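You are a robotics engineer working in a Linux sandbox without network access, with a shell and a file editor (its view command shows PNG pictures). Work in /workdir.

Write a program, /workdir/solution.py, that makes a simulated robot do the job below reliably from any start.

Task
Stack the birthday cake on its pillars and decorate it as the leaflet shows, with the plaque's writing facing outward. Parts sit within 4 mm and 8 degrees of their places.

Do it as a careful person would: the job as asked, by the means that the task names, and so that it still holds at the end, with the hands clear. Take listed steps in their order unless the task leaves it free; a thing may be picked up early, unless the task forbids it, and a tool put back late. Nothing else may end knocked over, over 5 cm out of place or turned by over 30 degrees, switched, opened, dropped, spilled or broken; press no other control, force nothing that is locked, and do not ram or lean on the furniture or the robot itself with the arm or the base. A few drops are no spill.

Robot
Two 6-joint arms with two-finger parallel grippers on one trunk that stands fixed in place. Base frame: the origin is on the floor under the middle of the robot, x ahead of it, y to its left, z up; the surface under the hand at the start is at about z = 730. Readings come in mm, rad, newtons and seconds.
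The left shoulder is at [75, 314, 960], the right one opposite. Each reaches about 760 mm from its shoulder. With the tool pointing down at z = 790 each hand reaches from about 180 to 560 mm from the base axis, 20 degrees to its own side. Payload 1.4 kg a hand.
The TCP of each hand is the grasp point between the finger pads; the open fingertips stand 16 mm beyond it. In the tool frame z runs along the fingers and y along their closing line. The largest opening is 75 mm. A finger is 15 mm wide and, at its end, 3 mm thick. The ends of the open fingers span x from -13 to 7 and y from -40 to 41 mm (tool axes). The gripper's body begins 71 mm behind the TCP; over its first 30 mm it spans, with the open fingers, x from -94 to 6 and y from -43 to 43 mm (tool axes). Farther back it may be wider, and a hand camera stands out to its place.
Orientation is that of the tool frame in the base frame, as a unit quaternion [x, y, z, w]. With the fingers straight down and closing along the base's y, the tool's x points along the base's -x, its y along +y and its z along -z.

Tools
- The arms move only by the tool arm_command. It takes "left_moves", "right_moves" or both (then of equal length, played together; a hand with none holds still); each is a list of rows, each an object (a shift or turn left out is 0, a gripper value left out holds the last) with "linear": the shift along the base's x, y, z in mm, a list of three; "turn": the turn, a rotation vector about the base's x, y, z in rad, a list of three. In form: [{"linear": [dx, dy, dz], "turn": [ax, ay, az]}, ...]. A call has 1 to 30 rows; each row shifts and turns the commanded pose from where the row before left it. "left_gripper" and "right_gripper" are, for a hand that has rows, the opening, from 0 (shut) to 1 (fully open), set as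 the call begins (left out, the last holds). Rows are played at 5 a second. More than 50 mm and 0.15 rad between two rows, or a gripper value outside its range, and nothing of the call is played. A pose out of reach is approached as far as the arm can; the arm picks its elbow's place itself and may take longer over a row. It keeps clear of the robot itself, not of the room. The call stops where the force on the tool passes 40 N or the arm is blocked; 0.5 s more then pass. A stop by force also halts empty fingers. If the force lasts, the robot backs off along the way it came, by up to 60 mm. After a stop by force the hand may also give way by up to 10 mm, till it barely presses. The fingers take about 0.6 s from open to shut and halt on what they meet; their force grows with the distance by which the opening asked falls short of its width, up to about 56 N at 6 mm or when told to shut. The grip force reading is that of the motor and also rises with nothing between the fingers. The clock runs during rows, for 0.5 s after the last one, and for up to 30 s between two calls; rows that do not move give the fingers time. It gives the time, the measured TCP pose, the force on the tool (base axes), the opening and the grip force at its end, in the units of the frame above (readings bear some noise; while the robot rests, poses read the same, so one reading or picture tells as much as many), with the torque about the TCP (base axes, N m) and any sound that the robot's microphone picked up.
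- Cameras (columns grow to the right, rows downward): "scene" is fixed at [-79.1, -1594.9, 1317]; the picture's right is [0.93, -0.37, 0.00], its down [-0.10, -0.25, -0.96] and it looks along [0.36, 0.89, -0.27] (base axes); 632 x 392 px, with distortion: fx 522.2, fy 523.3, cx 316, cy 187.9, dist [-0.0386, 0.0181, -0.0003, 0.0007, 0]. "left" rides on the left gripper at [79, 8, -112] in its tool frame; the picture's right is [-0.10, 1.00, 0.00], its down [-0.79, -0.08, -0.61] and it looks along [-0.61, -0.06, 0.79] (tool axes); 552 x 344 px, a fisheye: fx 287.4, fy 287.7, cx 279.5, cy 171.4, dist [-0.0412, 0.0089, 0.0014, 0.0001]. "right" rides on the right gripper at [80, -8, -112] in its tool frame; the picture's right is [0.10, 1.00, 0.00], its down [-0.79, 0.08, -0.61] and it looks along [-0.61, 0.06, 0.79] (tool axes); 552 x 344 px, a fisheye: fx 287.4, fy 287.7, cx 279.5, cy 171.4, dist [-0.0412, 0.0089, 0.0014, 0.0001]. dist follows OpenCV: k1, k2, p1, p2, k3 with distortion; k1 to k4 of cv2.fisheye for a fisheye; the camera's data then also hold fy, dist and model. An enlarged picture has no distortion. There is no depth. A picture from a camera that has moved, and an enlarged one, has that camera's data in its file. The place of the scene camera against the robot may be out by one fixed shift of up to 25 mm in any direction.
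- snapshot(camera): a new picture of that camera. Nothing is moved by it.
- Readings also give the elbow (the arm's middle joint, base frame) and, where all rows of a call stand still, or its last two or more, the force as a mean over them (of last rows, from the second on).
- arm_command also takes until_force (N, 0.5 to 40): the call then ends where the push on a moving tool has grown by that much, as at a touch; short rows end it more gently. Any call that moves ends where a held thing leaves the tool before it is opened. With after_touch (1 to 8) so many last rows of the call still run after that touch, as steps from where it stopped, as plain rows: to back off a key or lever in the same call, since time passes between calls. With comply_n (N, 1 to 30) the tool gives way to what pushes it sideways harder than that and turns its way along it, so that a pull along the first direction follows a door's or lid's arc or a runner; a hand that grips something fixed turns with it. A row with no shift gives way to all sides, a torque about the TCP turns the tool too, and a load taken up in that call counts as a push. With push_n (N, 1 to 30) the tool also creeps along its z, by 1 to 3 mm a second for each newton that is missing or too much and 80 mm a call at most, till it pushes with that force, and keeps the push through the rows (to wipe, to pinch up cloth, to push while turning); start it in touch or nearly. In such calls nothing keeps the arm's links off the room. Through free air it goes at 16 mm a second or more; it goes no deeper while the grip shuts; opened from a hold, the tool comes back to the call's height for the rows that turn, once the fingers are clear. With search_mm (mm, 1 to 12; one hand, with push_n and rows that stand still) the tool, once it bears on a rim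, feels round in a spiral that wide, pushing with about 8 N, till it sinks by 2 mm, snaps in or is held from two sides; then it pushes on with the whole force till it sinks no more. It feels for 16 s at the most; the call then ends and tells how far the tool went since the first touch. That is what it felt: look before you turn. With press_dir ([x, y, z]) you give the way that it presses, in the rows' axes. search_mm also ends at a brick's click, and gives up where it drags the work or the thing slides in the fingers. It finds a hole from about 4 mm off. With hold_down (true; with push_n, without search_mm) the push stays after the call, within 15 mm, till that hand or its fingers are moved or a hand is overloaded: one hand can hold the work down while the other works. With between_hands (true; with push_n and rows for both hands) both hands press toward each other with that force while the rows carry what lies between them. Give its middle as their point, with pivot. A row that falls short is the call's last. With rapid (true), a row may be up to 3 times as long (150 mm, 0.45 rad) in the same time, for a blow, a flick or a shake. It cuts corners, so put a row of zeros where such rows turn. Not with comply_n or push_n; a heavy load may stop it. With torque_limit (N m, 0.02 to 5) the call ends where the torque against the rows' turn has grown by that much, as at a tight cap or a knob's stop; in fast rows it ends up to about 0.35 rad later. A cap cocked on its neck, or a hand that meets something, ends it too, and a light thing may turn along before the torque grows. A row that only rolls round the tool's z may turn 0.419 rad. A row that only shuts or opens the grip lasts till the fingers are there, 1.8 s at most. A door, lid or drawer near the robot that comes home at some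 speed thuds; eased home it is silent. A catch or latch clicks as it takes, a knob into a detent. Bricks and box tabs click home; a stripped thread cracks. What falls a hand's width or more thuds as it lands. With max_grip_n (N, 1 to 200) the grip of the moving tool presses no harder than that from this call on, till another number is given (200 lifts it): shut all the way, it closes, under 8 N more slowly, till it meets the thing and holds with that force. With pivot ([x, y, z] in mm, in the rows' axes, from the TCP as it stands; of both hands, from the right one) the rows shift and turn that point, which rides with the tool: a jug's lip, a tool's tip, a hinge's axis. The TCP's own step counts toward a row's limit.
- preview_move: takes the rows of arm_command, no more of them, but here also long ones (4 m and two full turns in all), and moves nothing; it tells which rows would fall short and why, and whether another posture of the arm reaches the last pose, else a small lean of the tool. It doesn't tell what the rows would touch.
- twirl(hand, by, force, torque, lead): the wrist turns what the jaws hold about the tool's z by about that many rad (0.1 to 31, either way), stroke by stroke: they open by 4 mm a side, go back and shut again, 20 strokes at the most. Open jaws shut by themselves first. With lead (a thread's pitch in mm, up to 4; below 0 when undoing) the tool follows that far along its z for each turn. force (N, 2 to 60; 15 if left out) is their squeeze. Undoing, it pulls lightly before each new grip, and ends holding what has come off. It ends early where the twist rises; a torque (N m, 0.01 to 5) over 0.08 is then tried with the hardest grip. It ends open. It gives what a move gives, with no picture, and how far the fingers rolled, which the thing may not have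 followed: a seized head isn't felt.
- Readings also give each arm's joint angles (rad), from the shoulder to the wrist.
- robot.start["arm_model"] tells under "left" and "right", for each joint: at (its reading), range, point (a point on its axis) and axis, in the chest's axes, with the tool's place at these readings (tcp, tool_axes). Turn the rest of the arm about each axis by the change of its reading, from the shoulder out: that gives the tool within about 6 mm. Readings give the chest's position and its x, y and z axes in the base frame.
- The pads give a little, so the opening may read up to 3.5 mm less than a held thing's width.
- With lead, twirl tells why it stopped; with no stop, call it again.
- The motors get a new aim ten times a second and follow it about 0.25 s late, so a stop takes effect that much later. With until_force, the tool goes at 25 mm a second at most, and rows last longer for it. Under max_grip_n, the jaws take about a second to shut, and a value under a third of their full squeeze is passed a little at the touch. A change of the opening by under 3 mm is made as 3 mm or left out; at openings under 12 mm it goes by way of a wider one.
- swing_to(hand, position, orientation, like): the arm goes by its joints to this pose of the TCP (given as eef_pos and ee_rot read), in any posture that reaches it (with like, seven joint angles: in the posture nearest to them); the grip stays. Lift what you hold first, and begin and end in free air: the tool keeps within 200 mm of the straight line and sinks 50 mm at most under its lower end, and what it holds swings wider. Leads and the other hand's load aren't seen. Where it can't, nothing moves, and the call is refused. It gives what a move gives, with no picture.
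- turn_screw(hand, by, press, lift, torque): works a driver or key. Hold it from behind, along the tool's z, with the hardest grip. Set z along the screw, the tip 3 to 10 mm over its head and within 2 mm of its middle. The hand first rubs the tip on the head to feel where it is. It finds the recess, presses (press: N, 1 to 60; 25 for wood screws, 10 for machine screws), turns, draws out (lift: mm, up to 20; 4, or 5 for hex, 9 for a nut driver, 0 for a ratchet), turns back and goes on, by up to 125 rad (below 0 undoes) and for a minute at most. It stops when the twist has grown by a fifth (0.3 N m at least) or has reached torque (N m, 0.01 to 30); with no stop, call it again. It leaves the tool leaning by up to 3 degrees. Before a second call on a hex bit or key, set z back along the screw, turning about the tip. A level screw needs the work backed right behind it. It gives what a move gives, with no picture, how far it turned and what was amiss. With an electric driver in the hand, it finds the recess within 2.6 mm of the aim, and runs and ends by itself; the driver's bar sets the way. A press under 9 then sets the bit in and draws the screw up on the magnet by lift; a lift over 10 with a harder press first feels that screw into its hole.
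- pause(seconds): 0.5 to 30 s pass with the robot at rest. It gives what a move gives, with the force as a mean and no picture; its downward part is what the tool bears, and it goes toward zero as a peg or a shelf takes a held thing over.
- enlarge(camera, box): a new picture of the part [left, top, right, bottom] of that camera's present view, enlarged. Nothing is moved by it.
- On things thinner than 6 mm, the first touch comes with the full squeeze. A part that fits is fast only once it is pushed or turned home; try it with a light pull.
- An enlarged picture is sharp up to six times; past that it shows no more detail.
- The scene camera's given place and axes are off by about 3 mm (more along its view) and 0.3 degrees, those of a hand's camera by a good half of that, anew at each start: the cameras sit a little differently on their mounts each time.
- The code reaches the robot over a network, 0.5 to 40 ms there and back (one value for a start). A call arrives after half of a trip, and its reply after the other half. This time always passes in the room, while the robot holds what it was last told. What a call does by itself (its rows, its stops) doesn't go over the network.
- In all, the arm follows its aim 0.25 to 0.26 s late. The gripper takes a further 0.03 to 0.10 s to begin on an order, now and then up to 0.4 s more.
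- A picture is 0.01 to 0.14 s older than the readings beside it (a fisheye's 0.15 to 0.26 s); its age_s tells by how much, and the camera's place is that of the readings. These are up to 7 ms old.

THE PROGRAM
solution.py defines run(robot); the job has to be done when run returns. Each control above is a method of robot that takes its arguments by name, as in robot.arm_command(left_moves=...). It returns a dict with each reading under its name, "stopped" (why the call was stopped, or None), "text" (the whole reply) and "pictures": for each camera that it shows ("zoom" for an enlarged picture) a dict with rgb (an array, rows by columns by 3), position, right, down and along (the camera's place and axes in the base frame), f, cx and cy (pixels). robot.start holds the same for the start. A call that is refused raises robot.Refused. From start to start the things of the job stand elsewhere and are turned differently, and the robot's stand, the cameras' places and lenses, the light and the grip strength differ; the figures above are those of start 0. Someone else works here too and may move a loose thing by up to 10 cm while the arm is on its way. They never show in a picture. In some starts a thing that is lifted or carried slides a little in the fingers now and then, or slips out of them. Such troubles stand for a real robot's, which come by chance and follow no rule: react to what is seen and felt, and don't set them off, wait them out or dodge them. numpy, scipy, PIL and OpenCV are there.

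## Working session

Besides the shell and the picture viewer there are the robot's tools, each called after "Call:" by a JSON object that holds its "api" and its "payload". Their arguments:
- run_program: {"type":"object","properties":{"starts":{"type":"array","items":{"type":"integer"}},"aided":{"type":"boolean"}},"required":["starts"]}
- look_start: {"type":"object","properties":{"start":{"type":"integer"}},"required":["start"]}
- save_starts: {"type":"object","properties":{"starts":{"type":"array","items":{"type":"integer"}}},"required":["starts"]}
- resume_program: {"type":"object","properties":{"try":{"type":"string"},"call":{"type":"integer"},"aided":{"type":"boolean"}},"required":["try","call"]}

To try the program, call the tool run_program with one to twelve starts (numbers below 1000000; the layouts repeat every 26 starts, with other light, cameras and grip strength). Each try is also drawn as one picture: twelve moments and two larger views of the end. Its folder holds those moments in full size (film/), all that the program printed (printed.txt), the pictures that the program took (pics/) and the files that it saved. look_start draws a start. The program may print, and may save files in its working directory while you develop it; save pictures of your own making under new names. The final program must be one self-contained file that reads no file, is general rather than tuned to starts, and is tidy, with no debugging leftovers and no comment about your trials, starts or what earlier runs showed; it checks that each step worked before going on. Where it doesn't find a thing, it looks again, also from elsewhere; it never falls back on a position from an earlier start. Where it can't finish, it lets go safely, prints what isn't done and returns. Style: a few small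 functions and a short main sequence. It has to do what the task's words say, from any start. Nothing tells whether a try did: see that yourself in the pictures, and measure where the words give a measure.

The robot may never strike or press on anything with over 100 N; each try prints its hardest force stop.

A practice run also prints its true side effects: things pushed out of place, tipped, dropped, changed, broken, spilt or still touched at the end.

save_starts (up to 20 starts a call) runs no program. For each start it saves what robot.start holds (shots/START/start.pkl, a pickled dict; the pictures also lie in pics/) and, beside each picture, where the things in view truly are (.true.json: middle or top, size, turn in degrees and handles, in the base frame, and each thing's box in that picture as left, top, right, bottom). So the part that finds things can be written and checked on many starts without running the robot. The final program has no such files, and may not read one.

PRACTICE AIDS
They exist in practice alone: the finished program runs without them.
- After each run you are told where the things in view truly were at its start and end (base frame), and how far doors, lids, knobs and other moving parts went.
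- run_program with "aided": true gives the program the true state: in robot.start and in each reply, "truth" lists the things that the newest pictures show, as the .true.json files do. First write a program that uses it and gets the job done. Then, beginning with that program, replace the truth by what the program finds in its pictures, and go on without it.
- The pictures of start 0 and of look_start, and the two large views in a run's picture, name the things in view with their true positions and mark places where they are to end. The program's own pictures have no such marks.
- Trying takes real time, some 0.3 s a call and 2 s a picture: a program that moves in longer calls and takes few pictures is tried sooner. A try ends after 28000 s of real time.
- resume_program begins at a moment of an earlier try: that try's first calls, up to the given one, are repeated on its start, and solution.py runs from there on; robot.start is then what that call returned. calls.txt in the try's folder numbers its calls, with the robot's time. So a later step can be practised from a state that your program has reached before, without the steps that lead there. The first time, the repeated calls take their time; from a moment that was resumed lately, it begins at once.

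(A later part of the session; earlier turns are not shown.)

View /workdir/view/m1.png

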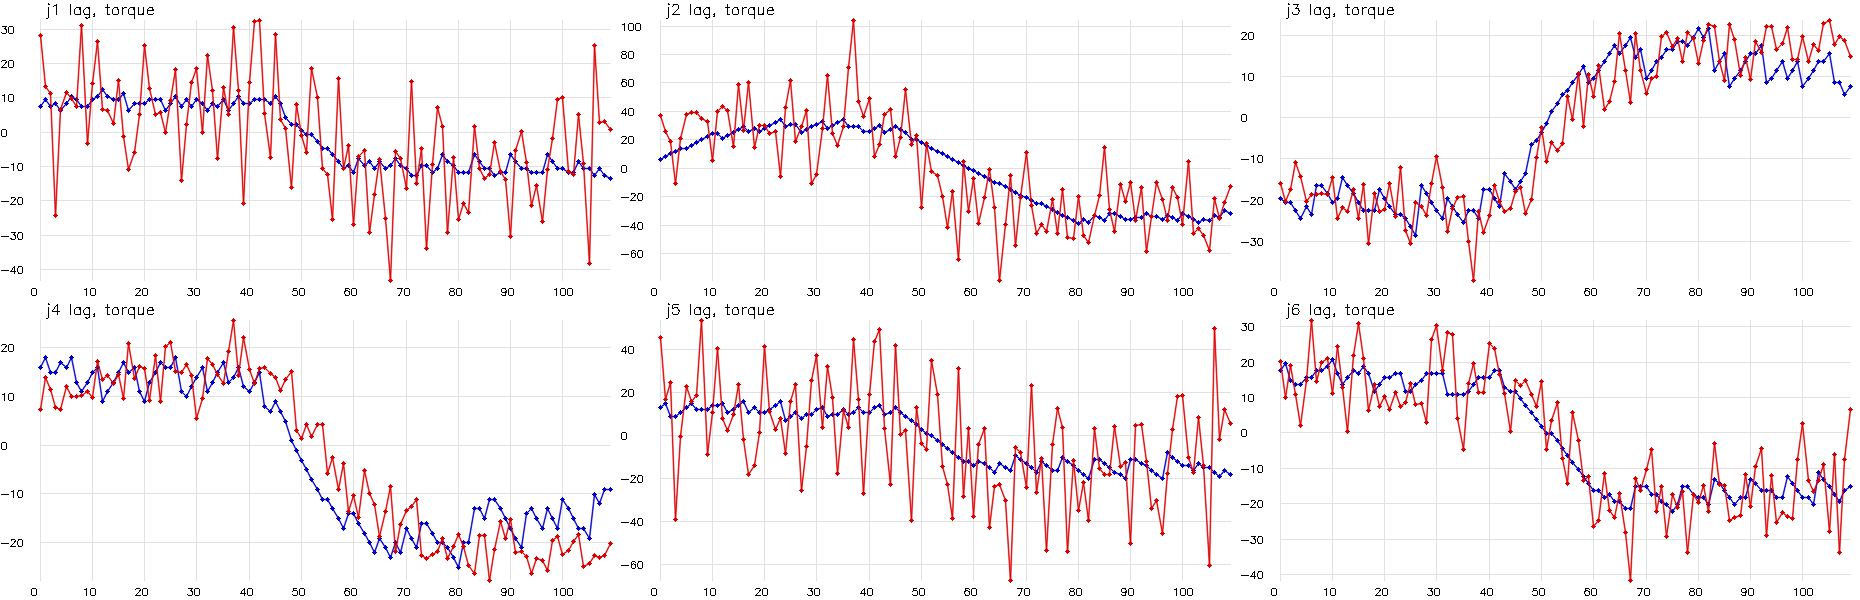

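```bash
cd /workdir && ls && cat src/core.py && ls runs
```

```text
pics
runs
shots
solution.py
src
start0
tools
view
import cv2
import numpy as np
from scipy import ndimage
from scipy.spatial.transform import Rotation

TABLE = 730.0
UP = np.array([0.0, 0.0, 1.0])


def rot(vector):
    return cv2.Rodrigues(np.asarray(vector, float))[0]


def rotvec(R):
    return Rotation.from_matrix(R).as_rotvec()


def frame(p=(0, 0, 0), R=np.eye(3)):
    T = np.eye(4)
    T[:3, :3], T[:3, 3] = R, p
    return T


def apply(T, X):
    return np.asarray(X, float) @ T[:3, :3].T + T[:3, 3]


inv = np.linalg.inv


def pointing(azimuth, pitch, roll=0.0):
    """Tool axes: fingers pitched up from straight down toward the azimuth (degrees)."""
    return Rotation.from_euler("ZYZ", [azimuth, 180 - pitch, roll], degrees=True).as_matrix()


def raised(T, height):
    return frame(UP * height) @ T


def between(A, B, s):
    return frame(A[:3, 3] + s * (B[:3, 3] - A[:3, 3]), rot(s * rotvec(B[:3, :3] @ A[:3, :3].T)) @ A[:3, :3])


def gap(A, B):
    return np.linalg.norm(A[:3, 3] - B[:3, 3]), np.linalg.norm(rotvec(A[:3, :3] @ B[:3, :3].T))


class Trouble(Exception):
    pass


class Belief:
    """Kalman state shared by the arms' joint errors and the places of the things."""

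    def __init__(self):
        self.x, self.P = np.zeros(0), np.zeros((0, 0))

    def add(self, sigma):
        n, old = len(sigma), len(self.x)
        self.x, self.P = np.r_[self.x, np.zeros(n)], np.pad(self.P, (0, n))
        index = np.arange(old, old + n)
        self.reset(index, 0, sigma)
        return index

    def reset(self, index, value, sigma):
        self.x[index], self.P[index], self.P[:, index] = value, 0, 0
        self.P[index, index] = np.square(sigma)

    def fade(self, index, keep, sigma):
        self.x[index] *= keep
        self.P[index] *= keep[:, None]
        self.P[:, index] *= keep
        self.P[index, index] += (1 - keep ** 2) * np.square(sigma)


class Arm:
    DRIFT = np.array([4, 4, 5, 7, 7, 8]) / 1000

    def __init__(self, robot, side, belief):
        self.robot, self.side, self.belief = robot, side, belief
        model, used = robot.start["arm_model"][side], [0, 1, 3, 4, 5, 6]
        chest = np.array(robot.start["chest position"])
        self.zero, self.range = np.array(model["at"])[used], np.array(model["range"])[used]
        self.points, axes = np.array(model["point"])[used] + chest, np.array(model["axis"])[used]
        self.axes = axes / np.linalg.norm(axes, axis=1)[:, None]
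        self.rest = frame(model["tcp"] + chest, Rotation.from_matrix(np.array(model["tool_axes"]).T).as_matrix())
        self.offset, self.drift = belief.add([0.025] * 6), belief.add(self.DRIFT)
        self.lag = np.outer([-1, 1], [9, 22, 17, 17, 14, 17]) / 1000
        self.mount = np.zeros(3)
        self.q = self.zero
        self.read(robot.start)
        self.synchronise()

    def chain(self, q):
        R, t, points, axes = np.eye(3), np.zeros(3), [], []
        for point, axis, angle in zip(self.points, self.axes, q - self.zero):
            points.append(R @ point + t)
            axes.append(R @ axis)
            turn = rot(axis * angle)
            t, R = t + R @ (point - turn @ point), R @ turn
        T = frame(t, R) @ self.rest
        return T, np.r_[np.cross(axes, T[:3, 3] - points).T, np.transpose(axes)]

    def fk(self, q):
        return self.chain(q)[0]

    def ik(self, T, q):
        weight = np.array([1, 1, 1, 200, 200, 200])
        for _ in range(40):
            now, J = self.chain(q)
            error, J = weight * np.r_[T[:3, 3] - now[:3, 3], rotvec(T[:3, :3] @ now[:3, :3].T)], weight[:, None] * J
            if np.linalg.norm(error) < 0.02:
                return q
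            step = np.linalg.solve(J.T @ J + 10 * np.eye(6), J.T @ error)
            q = q + step * min(1, 0.4 / np.abs(step).max())
            q[2] = max(q[2], 0.3)
        return None

    def read(self, reply):
        get = lambda key: reply[f"{self.side}_{key}"]
        q = np.array(get("joint angles"))[[0, 1, 3, 4, 5, 6]]
        finer = self.ik(frame(get("eef_pos"), Rotation.from_quat(get("ee_rot")).as_matrix()), q)
        q = q if finer is None else finer
        self.belief.fade(self.drift, np.exp(-np.abs(q - self.q) / 0.15), self.DRIFT)
        self.q, self.width, self.force = q, get("gripper_width"), np.array(get("wrist_force"))
        self.reply = reply

    def error(self, x=None):
        x = self.belief.x if x is None else x
        return x[self.offset] + x[self.drift]

    def tool(self):
        return self.fk(self.q + self.error())

    def synchronise(self):
        T = self.fk(self.q)
        self.command = self.q.copy()
        self.read(self.robot.swing_to(hand=self.side, position=T[:3, 3].tolist(),
                                      orientation=Rotation.from_matrix(T[:3, :3]).as_quat().tolist()))

    def send(self, commands, **options):
        rows, last = [], self.fk(self.command)
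        for q in commands:
            T = self.fk(q)
            shift, turn = T[:3, 3] - last[:3, 3], rotvec(T[:3, :3] @ last[:3, :3].T)
            n = int(max(np.linalg.norm(shift) / 49, np.linalg.norm(turn) / 0.145)) + 1
            rows += [{"linear": (shift / n).tolist(), "turn": (turn / n).tolist()}] * n
            last = T
        self.command = np.array(commands[-1])
        for start in range(0, len(rows), 30):
            reply = self.robot.arm_command(**{f"{self.side}_moves": rows[start:start + 30]}, **options)
            self.read(reply)
            if reply["stopped"] or "out of reach" in reply["text"]:
                print("DEBUG stop", reply["text"][-600:])
                self.synchronise()
                raise Trouble(f"the {self.side} arm was stopped")

    def joints(self, T, seed=None):
        q = self.ik(T, (self.q if seed is None else seed) + self.error())
        if q is None:
            return None
        q = q - self.error()
        return q if np.all((q > self.range[:, 0] + 0.04) & (q < self.range[:, 1] - 0.04)) else None

    def follow(self, path, share=1.0, **options):
        commands, last, lag = [], self.q, self.command - self.q
        for q in path:
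            step = q - last
            wanted = self.lag.mean(0) + share * np.sign(step) * (self.lag[1] - self.lag[0]) / 2
            behind = (np.abs(step) > 4e-4) & (np.sign(step) * (wanted - lag) > 0)
            new = np.where(behind, wanted, lag)
            if np.abs(new - lag).max() > 0.008:
                commands.append(last + new)
            commands.append(q + new)
            last, lag = q, new
        start = self.q
        self.send(commands + commands[-1:], **options)
        tail = self.q - (path[-3] if len(path) > 2 else start)
        for j in np.flatnonzero((np.abs(tail) > 0.006) & (np.sign(tail) == np.sign(step))):
            side = int(tail[j] > 0)
            self.lag[side, j] += 0.3 * np.clip(self.command[j] - self.q[j] - self.lag[side, j], -0.01, 0.01)

    def move(self, *poses, step=30.0, **options):
        path, T, q = [], self.tool(), self.q
        for goal in poses:
            distance, angle = gap(T, goal)
            n = int(max(distance / step, angle / 0.1)) + 1
            shares = np.arange(1, n + 1) / n
            if goal is poses[-1] and n > 1:
                shares = np.r_[shares[:-1], 1 - 0.4 / n, 1 - 0.1 / n, 1]
            for s in shares:
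                q = self.joints(between(T, goal, s), q)
                if q is None:
                    raise Trouble(f"the {self.side} arm cannot reach")
                path.append(q)
            T = goal
        self.follow(path, **options)

    def settle(self, T, tolerance=0.6, tries=6):
        goal = self.joints(T)
        for k in range(tries):
            distance, angle = gap(self.tool(), T)
            if distance < tolerance and angle < 0.012:
                break
            self.follow([goal], share=0.8 + 0.07 * k)
        return k, distance

    def grip(self, width, **options):
        self.send([self.command] * 4, **{f"{self.side}_gripper": min(width / 75, 1.0)}, **options)

    def look(self, box=None):
        if box is None:
            return View(self.robot.snapshot(camera=self.side)["pictures"][self.side], self)
        return View(self.robot.enlarge(camera=self.side, box=[int(round(v)) for v in box])["pictures"]["zoom"], self)


class View:
    def __init__(self, picture, arm):
        self.arm, self.q, self.width = arm, arm.q, arm.width
        self.rgb = cv2.GaussianBlur(picture["rgb"].astype(np.float32), (0, 0), 0.7)
        self.f = np.array([picture["f"], picture.get("fy", picture["f"])])
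        self.c = np.array([picture["cx"], picture["cy"]])
        self.dist = picture.get("dist")
        axes = Rotation.from_matrix(np.array([picture[k] for k in ("right", "down", "along")]).T).as_matrix()
        self.on_tool = frame(arm.mount) @ inv(arm.fk(arm.q)) @ frame(picture["position"], axes)
        self.picture = picture

    def pose(self, x=None):
        return self.arm.fk(self.q + self.arm.error(x)) @ self.on_tool

    def bend(self, angle):
        return np.polyval([*self.dist[::-1], 1], angle ** 2)

    def pixels(self, X):
        if self.dist is None:
            return X[..., :2] / np.maximum(X[..., 2:], 1) * self.f + self.c
        r = np.linalg.norm(X[..., :2], axis=-1, keepdims=True) + 1e-9
        angle = np.arctan2(r, X[..., 2:])
        return X[..., :2] / r * angle * self.bend(angle) * self.f + self.c

    def rays(self, uv):
        xy = (np.asarray(uv, float) - self.c) / self.f
        r = np.linalg.norm(xy, axis=-1, keepdims=True) + 1e-9
        angle = np.arctan(r) if self.dist is None else r
        for _ in range(0 if self.dist is None else 6):
            angle = r / self.bend(angle)
        return np.concatenate([xy / r * np.sin(angle), np.cos(angle)], -1)

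    def project(self, X):
        return self.pixels(apply(inv(self.pose()), X))

    def ground(self, uv, z):
        T = self.pose()
        rays = self.rays(uv) @ T[:3, :3].T
        return T[:3, 3] + rays * (z - T[2, 3]) / np.minimum(rays[..., 2:], -1e-3)
002_start1
004_start3
005_start2
006_start8
007_start7
008_start2
009_start4
010_start4
011_start4
011_start9
```

```bash
cd /workdir && cat src/exp.py; cat tools/vis.py; cat tools/mont.py; cat tools/kin.py; cat tools/base.py
```

```text
import pickle,time
def run(robot):
    np.set_printoptions(precision=1,suppress=True,linewidth=200)
    B=Belief(); arms={s:Arm(robot,s,B) for s in ('left','right')}; log=[]
    for side,a in arms.items():
        sg=1 if side=='left' else -1
        a.move(frame([540,sg*220,900],pointing(-sg*10,25)))
    base={s:a.q.copy() for s,a in arms.items()}
    t0=time.time()
    def go(offs,tag):
        kw={}
        for s,a in arms.items():
            rows=[]; last=a.fk(a.command)
            for o in offs:
                T=a.fk(base[s]+o/1000); rows.append({'linear':(T[:3,3]-last[:3,3]).tolist(),'turn':rotvec(T[:3,:3]@last[:3,:3].T).tolist()}); last=T
            a.command=base[s]+offs[-1]/1000; kw[s+'_moves']=rows
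        r=robot.arm_command(**kw)
        for s,a in arms.items():
            a.read(r); log.append((s,tag,offs[-1],(a.q-base[s])*1000,(np.array(r[s+'_joint angles'])[[0,1,3,4,5,6]]-base[s])*1000,r[s+'_eef_pos'],r[s+'_wrist_force'],r[s+'_moment']))
    S=np.array([1,1,-1,1,1,1.])
    go([S*0,S*-20,S*-40,S*-60],'pre'); go([S*-40,S*-20],'pre')
    for rep,st in ((0,2),(1,4)):
        for o in np.arange(-20,70,st): go([S*o],f'up{rep}')
        for o in np.arange(70,-60,-st): go([S*o],f'dn{rep}')
        go([S*-40,S*-20],'pre')
    print('time',time.time()-t0)
    for o in np.arange(-20,70,12): go([S*(o-12+k) for k in range(2,13,2)],'slow')
    for o in (60,40,60,38,62,36,64,34,66,32,68,30): go([S*o],'flip')
    pickle.dump(log,open('log.pkl','wb'))
    print('time',time.time()-t0)
import numpy as np, cv2
from scipy.spatial.transform import Rotation as Rot
from scipy import ndimage
class Cam:
    def __init__(s,pic):
        s.rgb=pic['rgb']; s.f=np.array([pic['f'],pic.get('fy',pic['f'])]); s.c=np.array([pic['cx'],pic['cy']],float)
        s.model=pic.get('model'); s.k=pic.get('dist')
        s.R=Rot.from_matrix(np.array([pic['right'],pic['down'],pic['along']]).T).as_matrix(); s.p=np.array(pic['position'],float)
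    def pix(s,X):
        X=np.asarray(X,float)
        if s.model=='fisheye':
            r=np.hypot(X[...,0],X[...,1])+1e-9; t=np.arctan2(r,X[...,2]); t2=t*t; k=s.k
            xy=X[...,:2]*(t*(1+t2*(k[0]+t2*(k[1]+t2*(k[2]+t2*k[3]))))/r)[...,None]
        else:
            xy=X[...,:2]/np.maximum(X[...,2:],1e-3)
            if s.model=='radial':
                k=s.k; r2=(xy**2).sum(-1); x,y=xy[...,0],xy[...,1]; g=1+r2*(k[0]+r2*(k[1]+r2*k[4]))
                xy=np.stack([x*g+2*k[2]*x*y+k[3]*(r2+2*x*x),y*g+k[2]*(r2+2*y*y)+2*k[3]*x*y],-1)
        return xy*s.f+s.c
    def proj(s,P): return s.pix((np.asarray(P)-s.p)@s.R)
    def ray(s,uv):
        xy=(np.asarray(uv,float)-s.c)/s.f
        if s.model=='fisheye':
            d=np.linalg.norm(xy,axis=-1)+1e-9; t=d.copy(); k=s.k
            for _ in range(8):
                t2=t*t; t=d/(1+t2*(k[0]+t2*(k[1]+t2*(k[2]+t2*k[3]))))
            return np.concatenate([xy*(np.sin(t)/d)[...,None],np.cos(t)[...,None]],-1)
        v=np.concatenate([xy,np.ones(xy.shape[:-1]+(1,))],-1); return v/np.linalg.norm(v,axis=-1,keepdims=True)
    def onz(s,uv,z):
        d=s.ray(uv)@s.R.T; return s.p+d*((z-s.p[2])/d[...,2])[...,None]
    def rect(s,c,z,half,res):
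        g=np.arange(-half,half,res); X,Y=np.meshgrid(c[0]+g,c[1]-g); uv=s.proj(np.stack([X,Y,np.full_like(X,z)],-1)).astype(np.float32)
        return cv2.remap(s.rgb,uv[...,0],uv[...,1],cv2.INTER_CUBIC)
def blobs(cam,size=25):
    g=cv2.GaussianBlur(cam.rgb.astype(np.float32).sum(2)/3,(0,0),0.7)
    bg=cv2.morphologyEx(g,cv2.MORPH_CLOSE,cv2.getStructuringElement(cv2.MORPH_ELLIPSE,(size,size)))
    m=(g<0.82*bg)&(bg>60)
    n,lab,st,cen=cv2.connectedComponentsWithStats(m.astype(np.uint8))
    return np.array([[*cen[i],st[i,4]] for i in range(1,n) if st[i,4]>8 and st[i,4]>0.5*st[i,2]*st[i,3]])
def circle(c,r,n=24,a0=0,a1=2*np.pi):
    a=np.linspace(a0,a1,n,endpoint=False); N=np.c_[np.cos(a),np.sin(a),0*a]
    return np.asarray(c,float)+r*N,N
def edges(cam,img,X,N,reach,pol=1,n=21):
    """X,N in camera frame; returns offset (mm along N) and strength"""
    s=np.linspace(-reach,reach,n); uv=cam.pix(X[:,None]+N[:,None]*s[None,:,None])
    v=ndimage.map_coordinates(img,[uv[...,1],uv[...,0]],order=1,cval=np.nan)
    g=(v[:,2:]-v[:,:-2])/(v[:,2:]+v[:,:-2]+10); g=g*pol if pol else np.abs(g)
    g=np.nan_to_num(g,nan=-1); i=g[:,1:-1].argmax(1)+1; k=np.arange(len(X))
    a,b,c=g[k,i-1],g[k,i],g[k,i+1]; ok=(b>=a)&(b>=c)&(b>0.004)
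    d=s[i+1]+np.where(ok,0.5*(a-c)/(a-2*b+c-1e-9),0)*(s[1]-s[0])
    return d,np.where(ok,b,0)
import sys, cv2, numpy as np
def mont(files, cols, out, scale=1.0, labels=None):
    ims=[cv2.imread(f) if isinstance(f,str) else f for f in files]
    ims=[cv2.resize(i,None,fx=scale,fy=scale,interpolation=cv2.INTER_CUBIC if scale>1 else cv2.INTER_AREA) if scale!=1 else i.copy() for i in ims]
    h=max(i.shape[0] for i in ims); w=max(i.shape[1] for i in ims)
    rows=(len(ims)+cols-1)//cols
    M=np.zeros((rows*h,cols*w,3),np.uint8)
    for k,i in enumerate(ims):
        if labels: cv2.putText(i,str(labels[k]),(5,18),cv2.FONT_HERSHEY_SIMPLEX,0.6,(0,255,255),2)
        M[k//cols*h:k//cols*h+i.shape[0],k%cols*w:k%cols*w+i.shape[1]]=i
    cv2.imwrite(out,M)
if __name__=='__main__':
    mont(sys.argv[4:],int(sys.argv[2]),sys.argv[1],float(sys.argv[3]),[f.split('/')[-1][:-4] for f in sys.argv[4:]])
import numpy as np, pickle
from scipy.spatial.transform import Rotation as Rot
class Kin:
    def __init__(s,start,side):
        m=start['arm_model'][side]; k=[0,1,3,4,5,6]
        s.at=np.array(m['at'])[k]; s.rng=np.array(m['range'])[k]
        s.pt=np.array(m['point'])[k]+start['chest position']; s.ax=np.array(m['axis'])[k]; s.ax/=np.linalg.norm(s.ax,axis=1)[:,None]
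        s.tcp=np.array(m['tcp'])+start['chest position']; s.R=Rot.from_matrix(np.array(m['tool_axes']).T).as_matrix()
    def fk(s,q,full=False):
        R=np.eye(3); t=np.zeros(3); P=[];A=[]
        for p,a,d in zip(s.pt,s.ax,q-s.at):
            P.append(R@p+t);A.append(R@a)
            r=Rot.from_rotvec(a*d).as_matrix(); t=t+R@(p-r@p); R=R@r
        if full: return R@s.tcp+t,R@s.R,np.array(P),np.array(A)
        return R@s.tcp+t,R@s.R
    def ik(s,p,R,q=None):
        q=s.at.copy() if q is None else q.copy()
        for _ in range(100):
            p0,R0,P,A=s.fk(q,True)
            e=np.r_[p-p0,200*Rot.from_matrix(R@R0.T).as_rotvec()]
            if np.linalg.norm(e)<0.05: break
            J=np.r_[np.cross(A,p0-P).T,200*A.T]
            dq=np.linalg.solve(J.T@J+25*np.eye(6),J.T@e); dq*=min(1,0.3/np.abs(dq).max())
            q=np.clip(q+dq,s.rng[:,0],s.rng[:,1])
        return q,np.linalg.norm(e)
def ori(az,pitch,roll=0):
    return (Rot.from_euler('z',az)*Rot.from_euler('y',-pitch)*Rot.from_quat([0,1,0,0])*Rot.from_euler('z',roll)).as_matrix()
if __name__=='__main__':
    np.set_printoptions(precision=1,suppress=True)
    for st in (0,5,11):
      d=pickle.load(open(f'shots/{st}/start.pkl','rb'))
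      for side in ('left','right'):
        k=Kin(d,side)
        p,R,P,A=k.fk(np.array([0,0,np.pi/2,0,np.pi/2,0]),True)
        print(side,p,R.round(3).tolist(),P.round(1).tolist(),A.round(3).tolist())
import numpy as np, cv2, time
from scipy.spatial.transform import Rotation as Rot
np.set_printoptions(precision=1,suppress=True,linewidth=200)
def row(l=(0,0,0),t=(0,0,0)): return {'linear':list(map(float,l)),'turn':list(map(float,t))}
def ori(az,pitch,roll=0):
    return (Rot.from_euler('z',az,degrees=True)*Rot.from_euler('y',-pitch,degrees=True)*Rot.from_quat([0,1,0,0])*Rot.from_euler('z',roll,degrees=True)).as_matrix()
BASE={'left':np.array([60,300.]),'right':np.array([60,-300.])}
def azof(side,p): d=np.array(p[:2])-BASE[side]; return np.degrees(np.arctan2(d[1],d[0]))
class H:
    def __init__(s,robot): s.robot=robot; s.r=robot.start
    def pose(s,side): return np.array(s.r[side+'_eef_pos']),Rot.from_quat(s.r[side+'_ee_rot']).as_matrix()
    def show(s,side,tag=''):
        r=s.r
        extra=[l for l in r['text'].split('\n') if not l.startswith(("left_","right_","chest","clock","left joints","right joints","stopped"))]
        print(tag,r['clock'],side,r[side+'_eef_pos'],r[side+'_ee_rot'],'F',r[side+'_wrist_force'],'w',r[side+'_gripper_width'],r[side+'_finger_force'],'q',r[side+'_joint angles'],r['stopped'],extra)
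    def swing(s,side,p,R):
        s.r=s.robot.swing_to(hand=side,position=list(map(float,p)),orientation=Rot.from_matrix(R).as_quat().tolist()); s.show(side,'swing')
    def move(s,side,d=(0,0,0),t=(0,0,0),step=25,grip=None,hold=0,**kw):
        d=np.array(d,float);t=np.array(t,float)
        n=int(max(1,np.ceil(np.linalg.norm(d)/step),np.ceil(np.linalg.norm(t)/0.1)))
        if grip is not None: kw[side+'_gripper']=grip
        s.r=s.robot.arm_command(**{side+'_moves':[row(d/n,t/n)]*n+[row()]*hold},**kw); s.show(side,'move')
    def goto(s,side,p,R,**kw):
        p0,R0=s.pose(side); s.move(side,np.array(p)-p0,Rot.from_matrix(R@R0.T).as_rotvec(),**kw)
    def zoom_at(s,cam,pic,P,half):
        d=np.array(P)-pic['position']; z=d@pic['along']; u=pic['cx']+pic['f']*(d@pic['right'])/z; v=pic['cy']+pic['f']*(d@pic['down'])/z
        h=half*pic['f']/z; H_,W_=pic['rgb'].shape[:2]
        return s.robot.enlarge(camera=cam,box=[max(0,int(u-h*1.6)),max(0,int(v-h)),min(W_,int(u+h*1.6)),min(H_,int(v+h))])
def thing(r,name): return [np.array(t['centre']) for t in r['truth'] if t['name']==name]
```

View /workdir/start0/pics/000_scene.png

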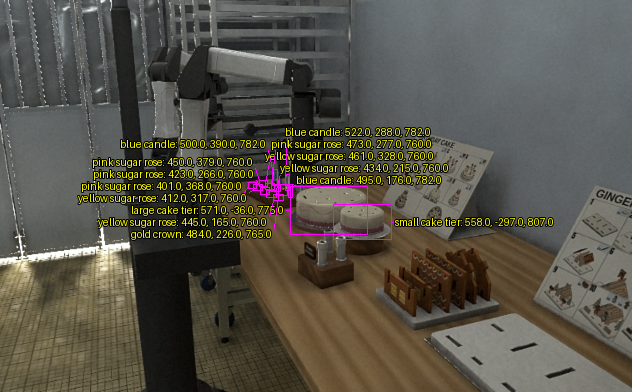

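```bash
cd /workdir && ls view runs/004_start3/pics runs/007_start7/pics runs/008_start2/pics | head -150; cat shots/0/pics/000_scene.true.json | head -60
```

```text
runs/004_start3/pics:
000_left.json
000_left.png
000_right.json
000_right.png
000_scene.json
000_scene.png
001_zoom.json
001_zoom.png
002_zoom.json
002_zoom.png
003_zoom.json
003_zoom.png
004_zoom.json
004_zoom.png
005_zoom.json
005_zoom.png
006_zoom.json
006_zoom.png
007_zoom.json
007_zoom.png
008_zoom.json
008_zoom.png
009_zoom.json
009_zoom.png
010_zoom.json
010_zoom.png

runs/007_start7/pics:
000_left.json
000_left.png
000_right.json
000_right.png
000_scene.json
000_scene.png
001_right.json
001_right.png
004_zoom.json
004_zoom.png
005_scene.json
005_scene.png
008_left.json
008_left.png
011_zoom.json
011_zoom.png
014_zoom.json
014_zoom.png
016_zoom.json
016_zoom.png
017_zoom.json
017_zoom.png
022_scene.json
022_scene.png
025_left.json
025_left.png
028_zoom.json
028_zoom.png
031_zoom.json
031_zoom.png
033_zoom.json
033_zoom.png
034_zoom.json
034_zoom.png
039_scene.json
039_scene.png
042_left.json
042_left.png
046_zoom.json
046_zoom.png
048_zoom.json
048_zoom.png
051_zoom.json
051_zoom.png
052_zoom.json
052_zoom.png

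runs/008_start2/pics:
000_left.json
000_left.png
000_right.json
000_right.png
000_scene.json
000_scene.png
054_left.json
054_left.png
055_zoom.json
055_zoom.png
057_left.json
057_left.png
058_zoom.json
058_zoom.png
060_left.json
060_left.png
061_zoom.json
061_zoom.png
064_left.json
064_left.png
065_zoom.json
065_zoom.png
067_left.json
067_left.png
068_zoom.json
068_zoom.png
070_left.json
070_left.png
071_zoom.json
071_zoom.png
074_left.json
074_left.png
075_zoom.json
075_zoom.png
077_left.json
077_left.png
078_zoom.json
078_zoom.png
080_left.json
080_left.png
081_zoom.json
081_zoom.png
084_left.json
084_left.png
085_zoom.json
085_zoom.png
087_left.json
087_left.png
088_zoom.json
088_zoom.png
091_left.json
091_left.png
092_zoom.json
092_zoom.png
094_left.json
094_left.png
095_zoom.json
095_zoom.png
098_left.json
098_left.png
099_zoom.json
099_zoom.png
101_left.json
101_left.png
102_zoom.json
102_zoom.png
104_left.json
104_left.png
105_zoom.json
105_zoom.png
160_right.json
160_right.png
161_zoom.json
{"time_s": 0.0, "things": [{"name": "large cake tier", "centre": [571.0, -36.0, 775.0], "size": [280.0, 280.0, 90.0], "yaw": -96.0, "tilt": 0, "foot_top_z": [730.0, 820.0], "box": [290, 186, 367, 234]}, {"name": "small cake tier", "centre": [558.0, -297.0, 807.0], "size": [168.0, 168.0, 74.0], "yaw": -95.0, "tilt": 0, "foot_top_z": [770.0, 844.0], "box": [333, 204, 391, 239]}, {"name": "pink sugar rose", "centre": [401.0, 368.0, 760.0], "size": [32.0, 32.0, 44.0], "yaw": -78.0, "tilt": 0, "foot_top_z": [738.0, 783.0], "box": [248, 182, 256, 188]}, {"name": "yellow sugar rose", "centre": [412.0, 317.0, 760.0], "size": [32.0, 32.0, 44.0], "yaw": -78.0, "tilt": 0, "foot_top_z": [738.0, 783.0], "box": [253, 184, 262, 190]}, {"name": "pink sugar rose", "centre": [423.0, 266.0, 760.0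], "size": [32.0, 32.0, 44.0], "yaw": -78.0, "tilt": 0, "foot_top_z": [738.0, 783.0], "box": [260, 187, 269, 194]}, {"name": "yellow sugar rose", "centre": [434.0, 215.0, 760.0], "size": [32.0, 32.0, 44.0], "yaw": -78.0, "tilt": 0, "foot_top_z": [738.0, 783.0], "box": [266, 190, 276, 197]}, {"name": "yellow sugar rose", "centre": [445.0, 165.0, 760.0], "size": [32.0, 32.0, 44.0], "yaw": -78.0, "tilt": 0, "foot_top_z": [738.0, 783.0], "box": [273, 194, 283, 200]}, {"name": "pink sugar rose", "centre": [450.0, 379.0, 760.0], "size": [32.0, 32.0, 44.0], "yaw": -78.0, "tilt": 0, "foot_top_z": [738.0, 783.0], "box": [259, 180, 267, 186]}, {"name": "yellow sugar rose", "centre": [461.0, 328.0, 760.0], "size": [32.0, 32.0, 44.0], "yaw": -78.0, "tilt": 0, "foot_top_z": [738.0, 783.0], "box": [265, 183, 274, 189]}, {"name": "pink sugar rose", "centre": [473.0, 277.0, 760.0], "size": [32.0, 32.0, 44.0], "yaw": -78.0, "tilt": 0, "foot_top_z": [738.0, 783.0], "box": [271, 185, 280, 191]}, {"name": "gold crown", "centre": [484.0, 226.0, 765.0], "size": [31.0, 31.0, 55.0], "yaw": -78.0, "tilt": 0, "foot_top_z": [738.0, 793.0], "box": [278, 184, 287, 195]}, {"name": "blue candle", "centre": [495.0, 176.0, 782.0], "size": [15.0, 15.0, 79.0], "yaw": -78.0, "tilt": 0, "foot_top_z": [743.0, 822.0], "box": [288, 184, 292, 197]}, {"name": "blue candle", "centre": [500.0, 390.0, 782.0], "size": [15.0, 15.0, 79.0], "yaw": -78.0, "tilt": 0, "foot_top_z": [743.0, 822.0], "box": [272, 169, 277, 184]}, {"name": "blue candle", "centre": [511.0, 339.0, 782.0], "size": [15.0, 15.0, 79.0], "yaw": -78.0, "tilt": 0, "foot_top_z": [743.0, 822.0]}, {"name": "blue candle", "centre": [522.0, 288.0, 782.0], "size": [15.0, 15.0, 79.0], "yaw": -78.0, "tilt": 0, "foot_top_z": [743.0, 822.0], "box": [285, 174, 289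, 190]}, {"name": "blue candle", "centre": [534.0, 237.0, 782.0], "size": [15.0, 15.0, 79.0], "yaw": -78.0, "tilt": 0, "foot_top_z": [743.0, 822.0]}]}
```

```bash
cd /workdir && python3 tools/mont.py view/r4.png 3 1.0 runs/004_start3/pics/00[1-9]_zoom.png; python3 tools/mont.py view/r7.png 3 1.0 runs/007_start7/pics/{001_right,004_zoom,008_left,011_zoom,016_zoom,028_zoom,033_zoom,046_zoom,051_zoom}.png
```

```text
(no output)
```

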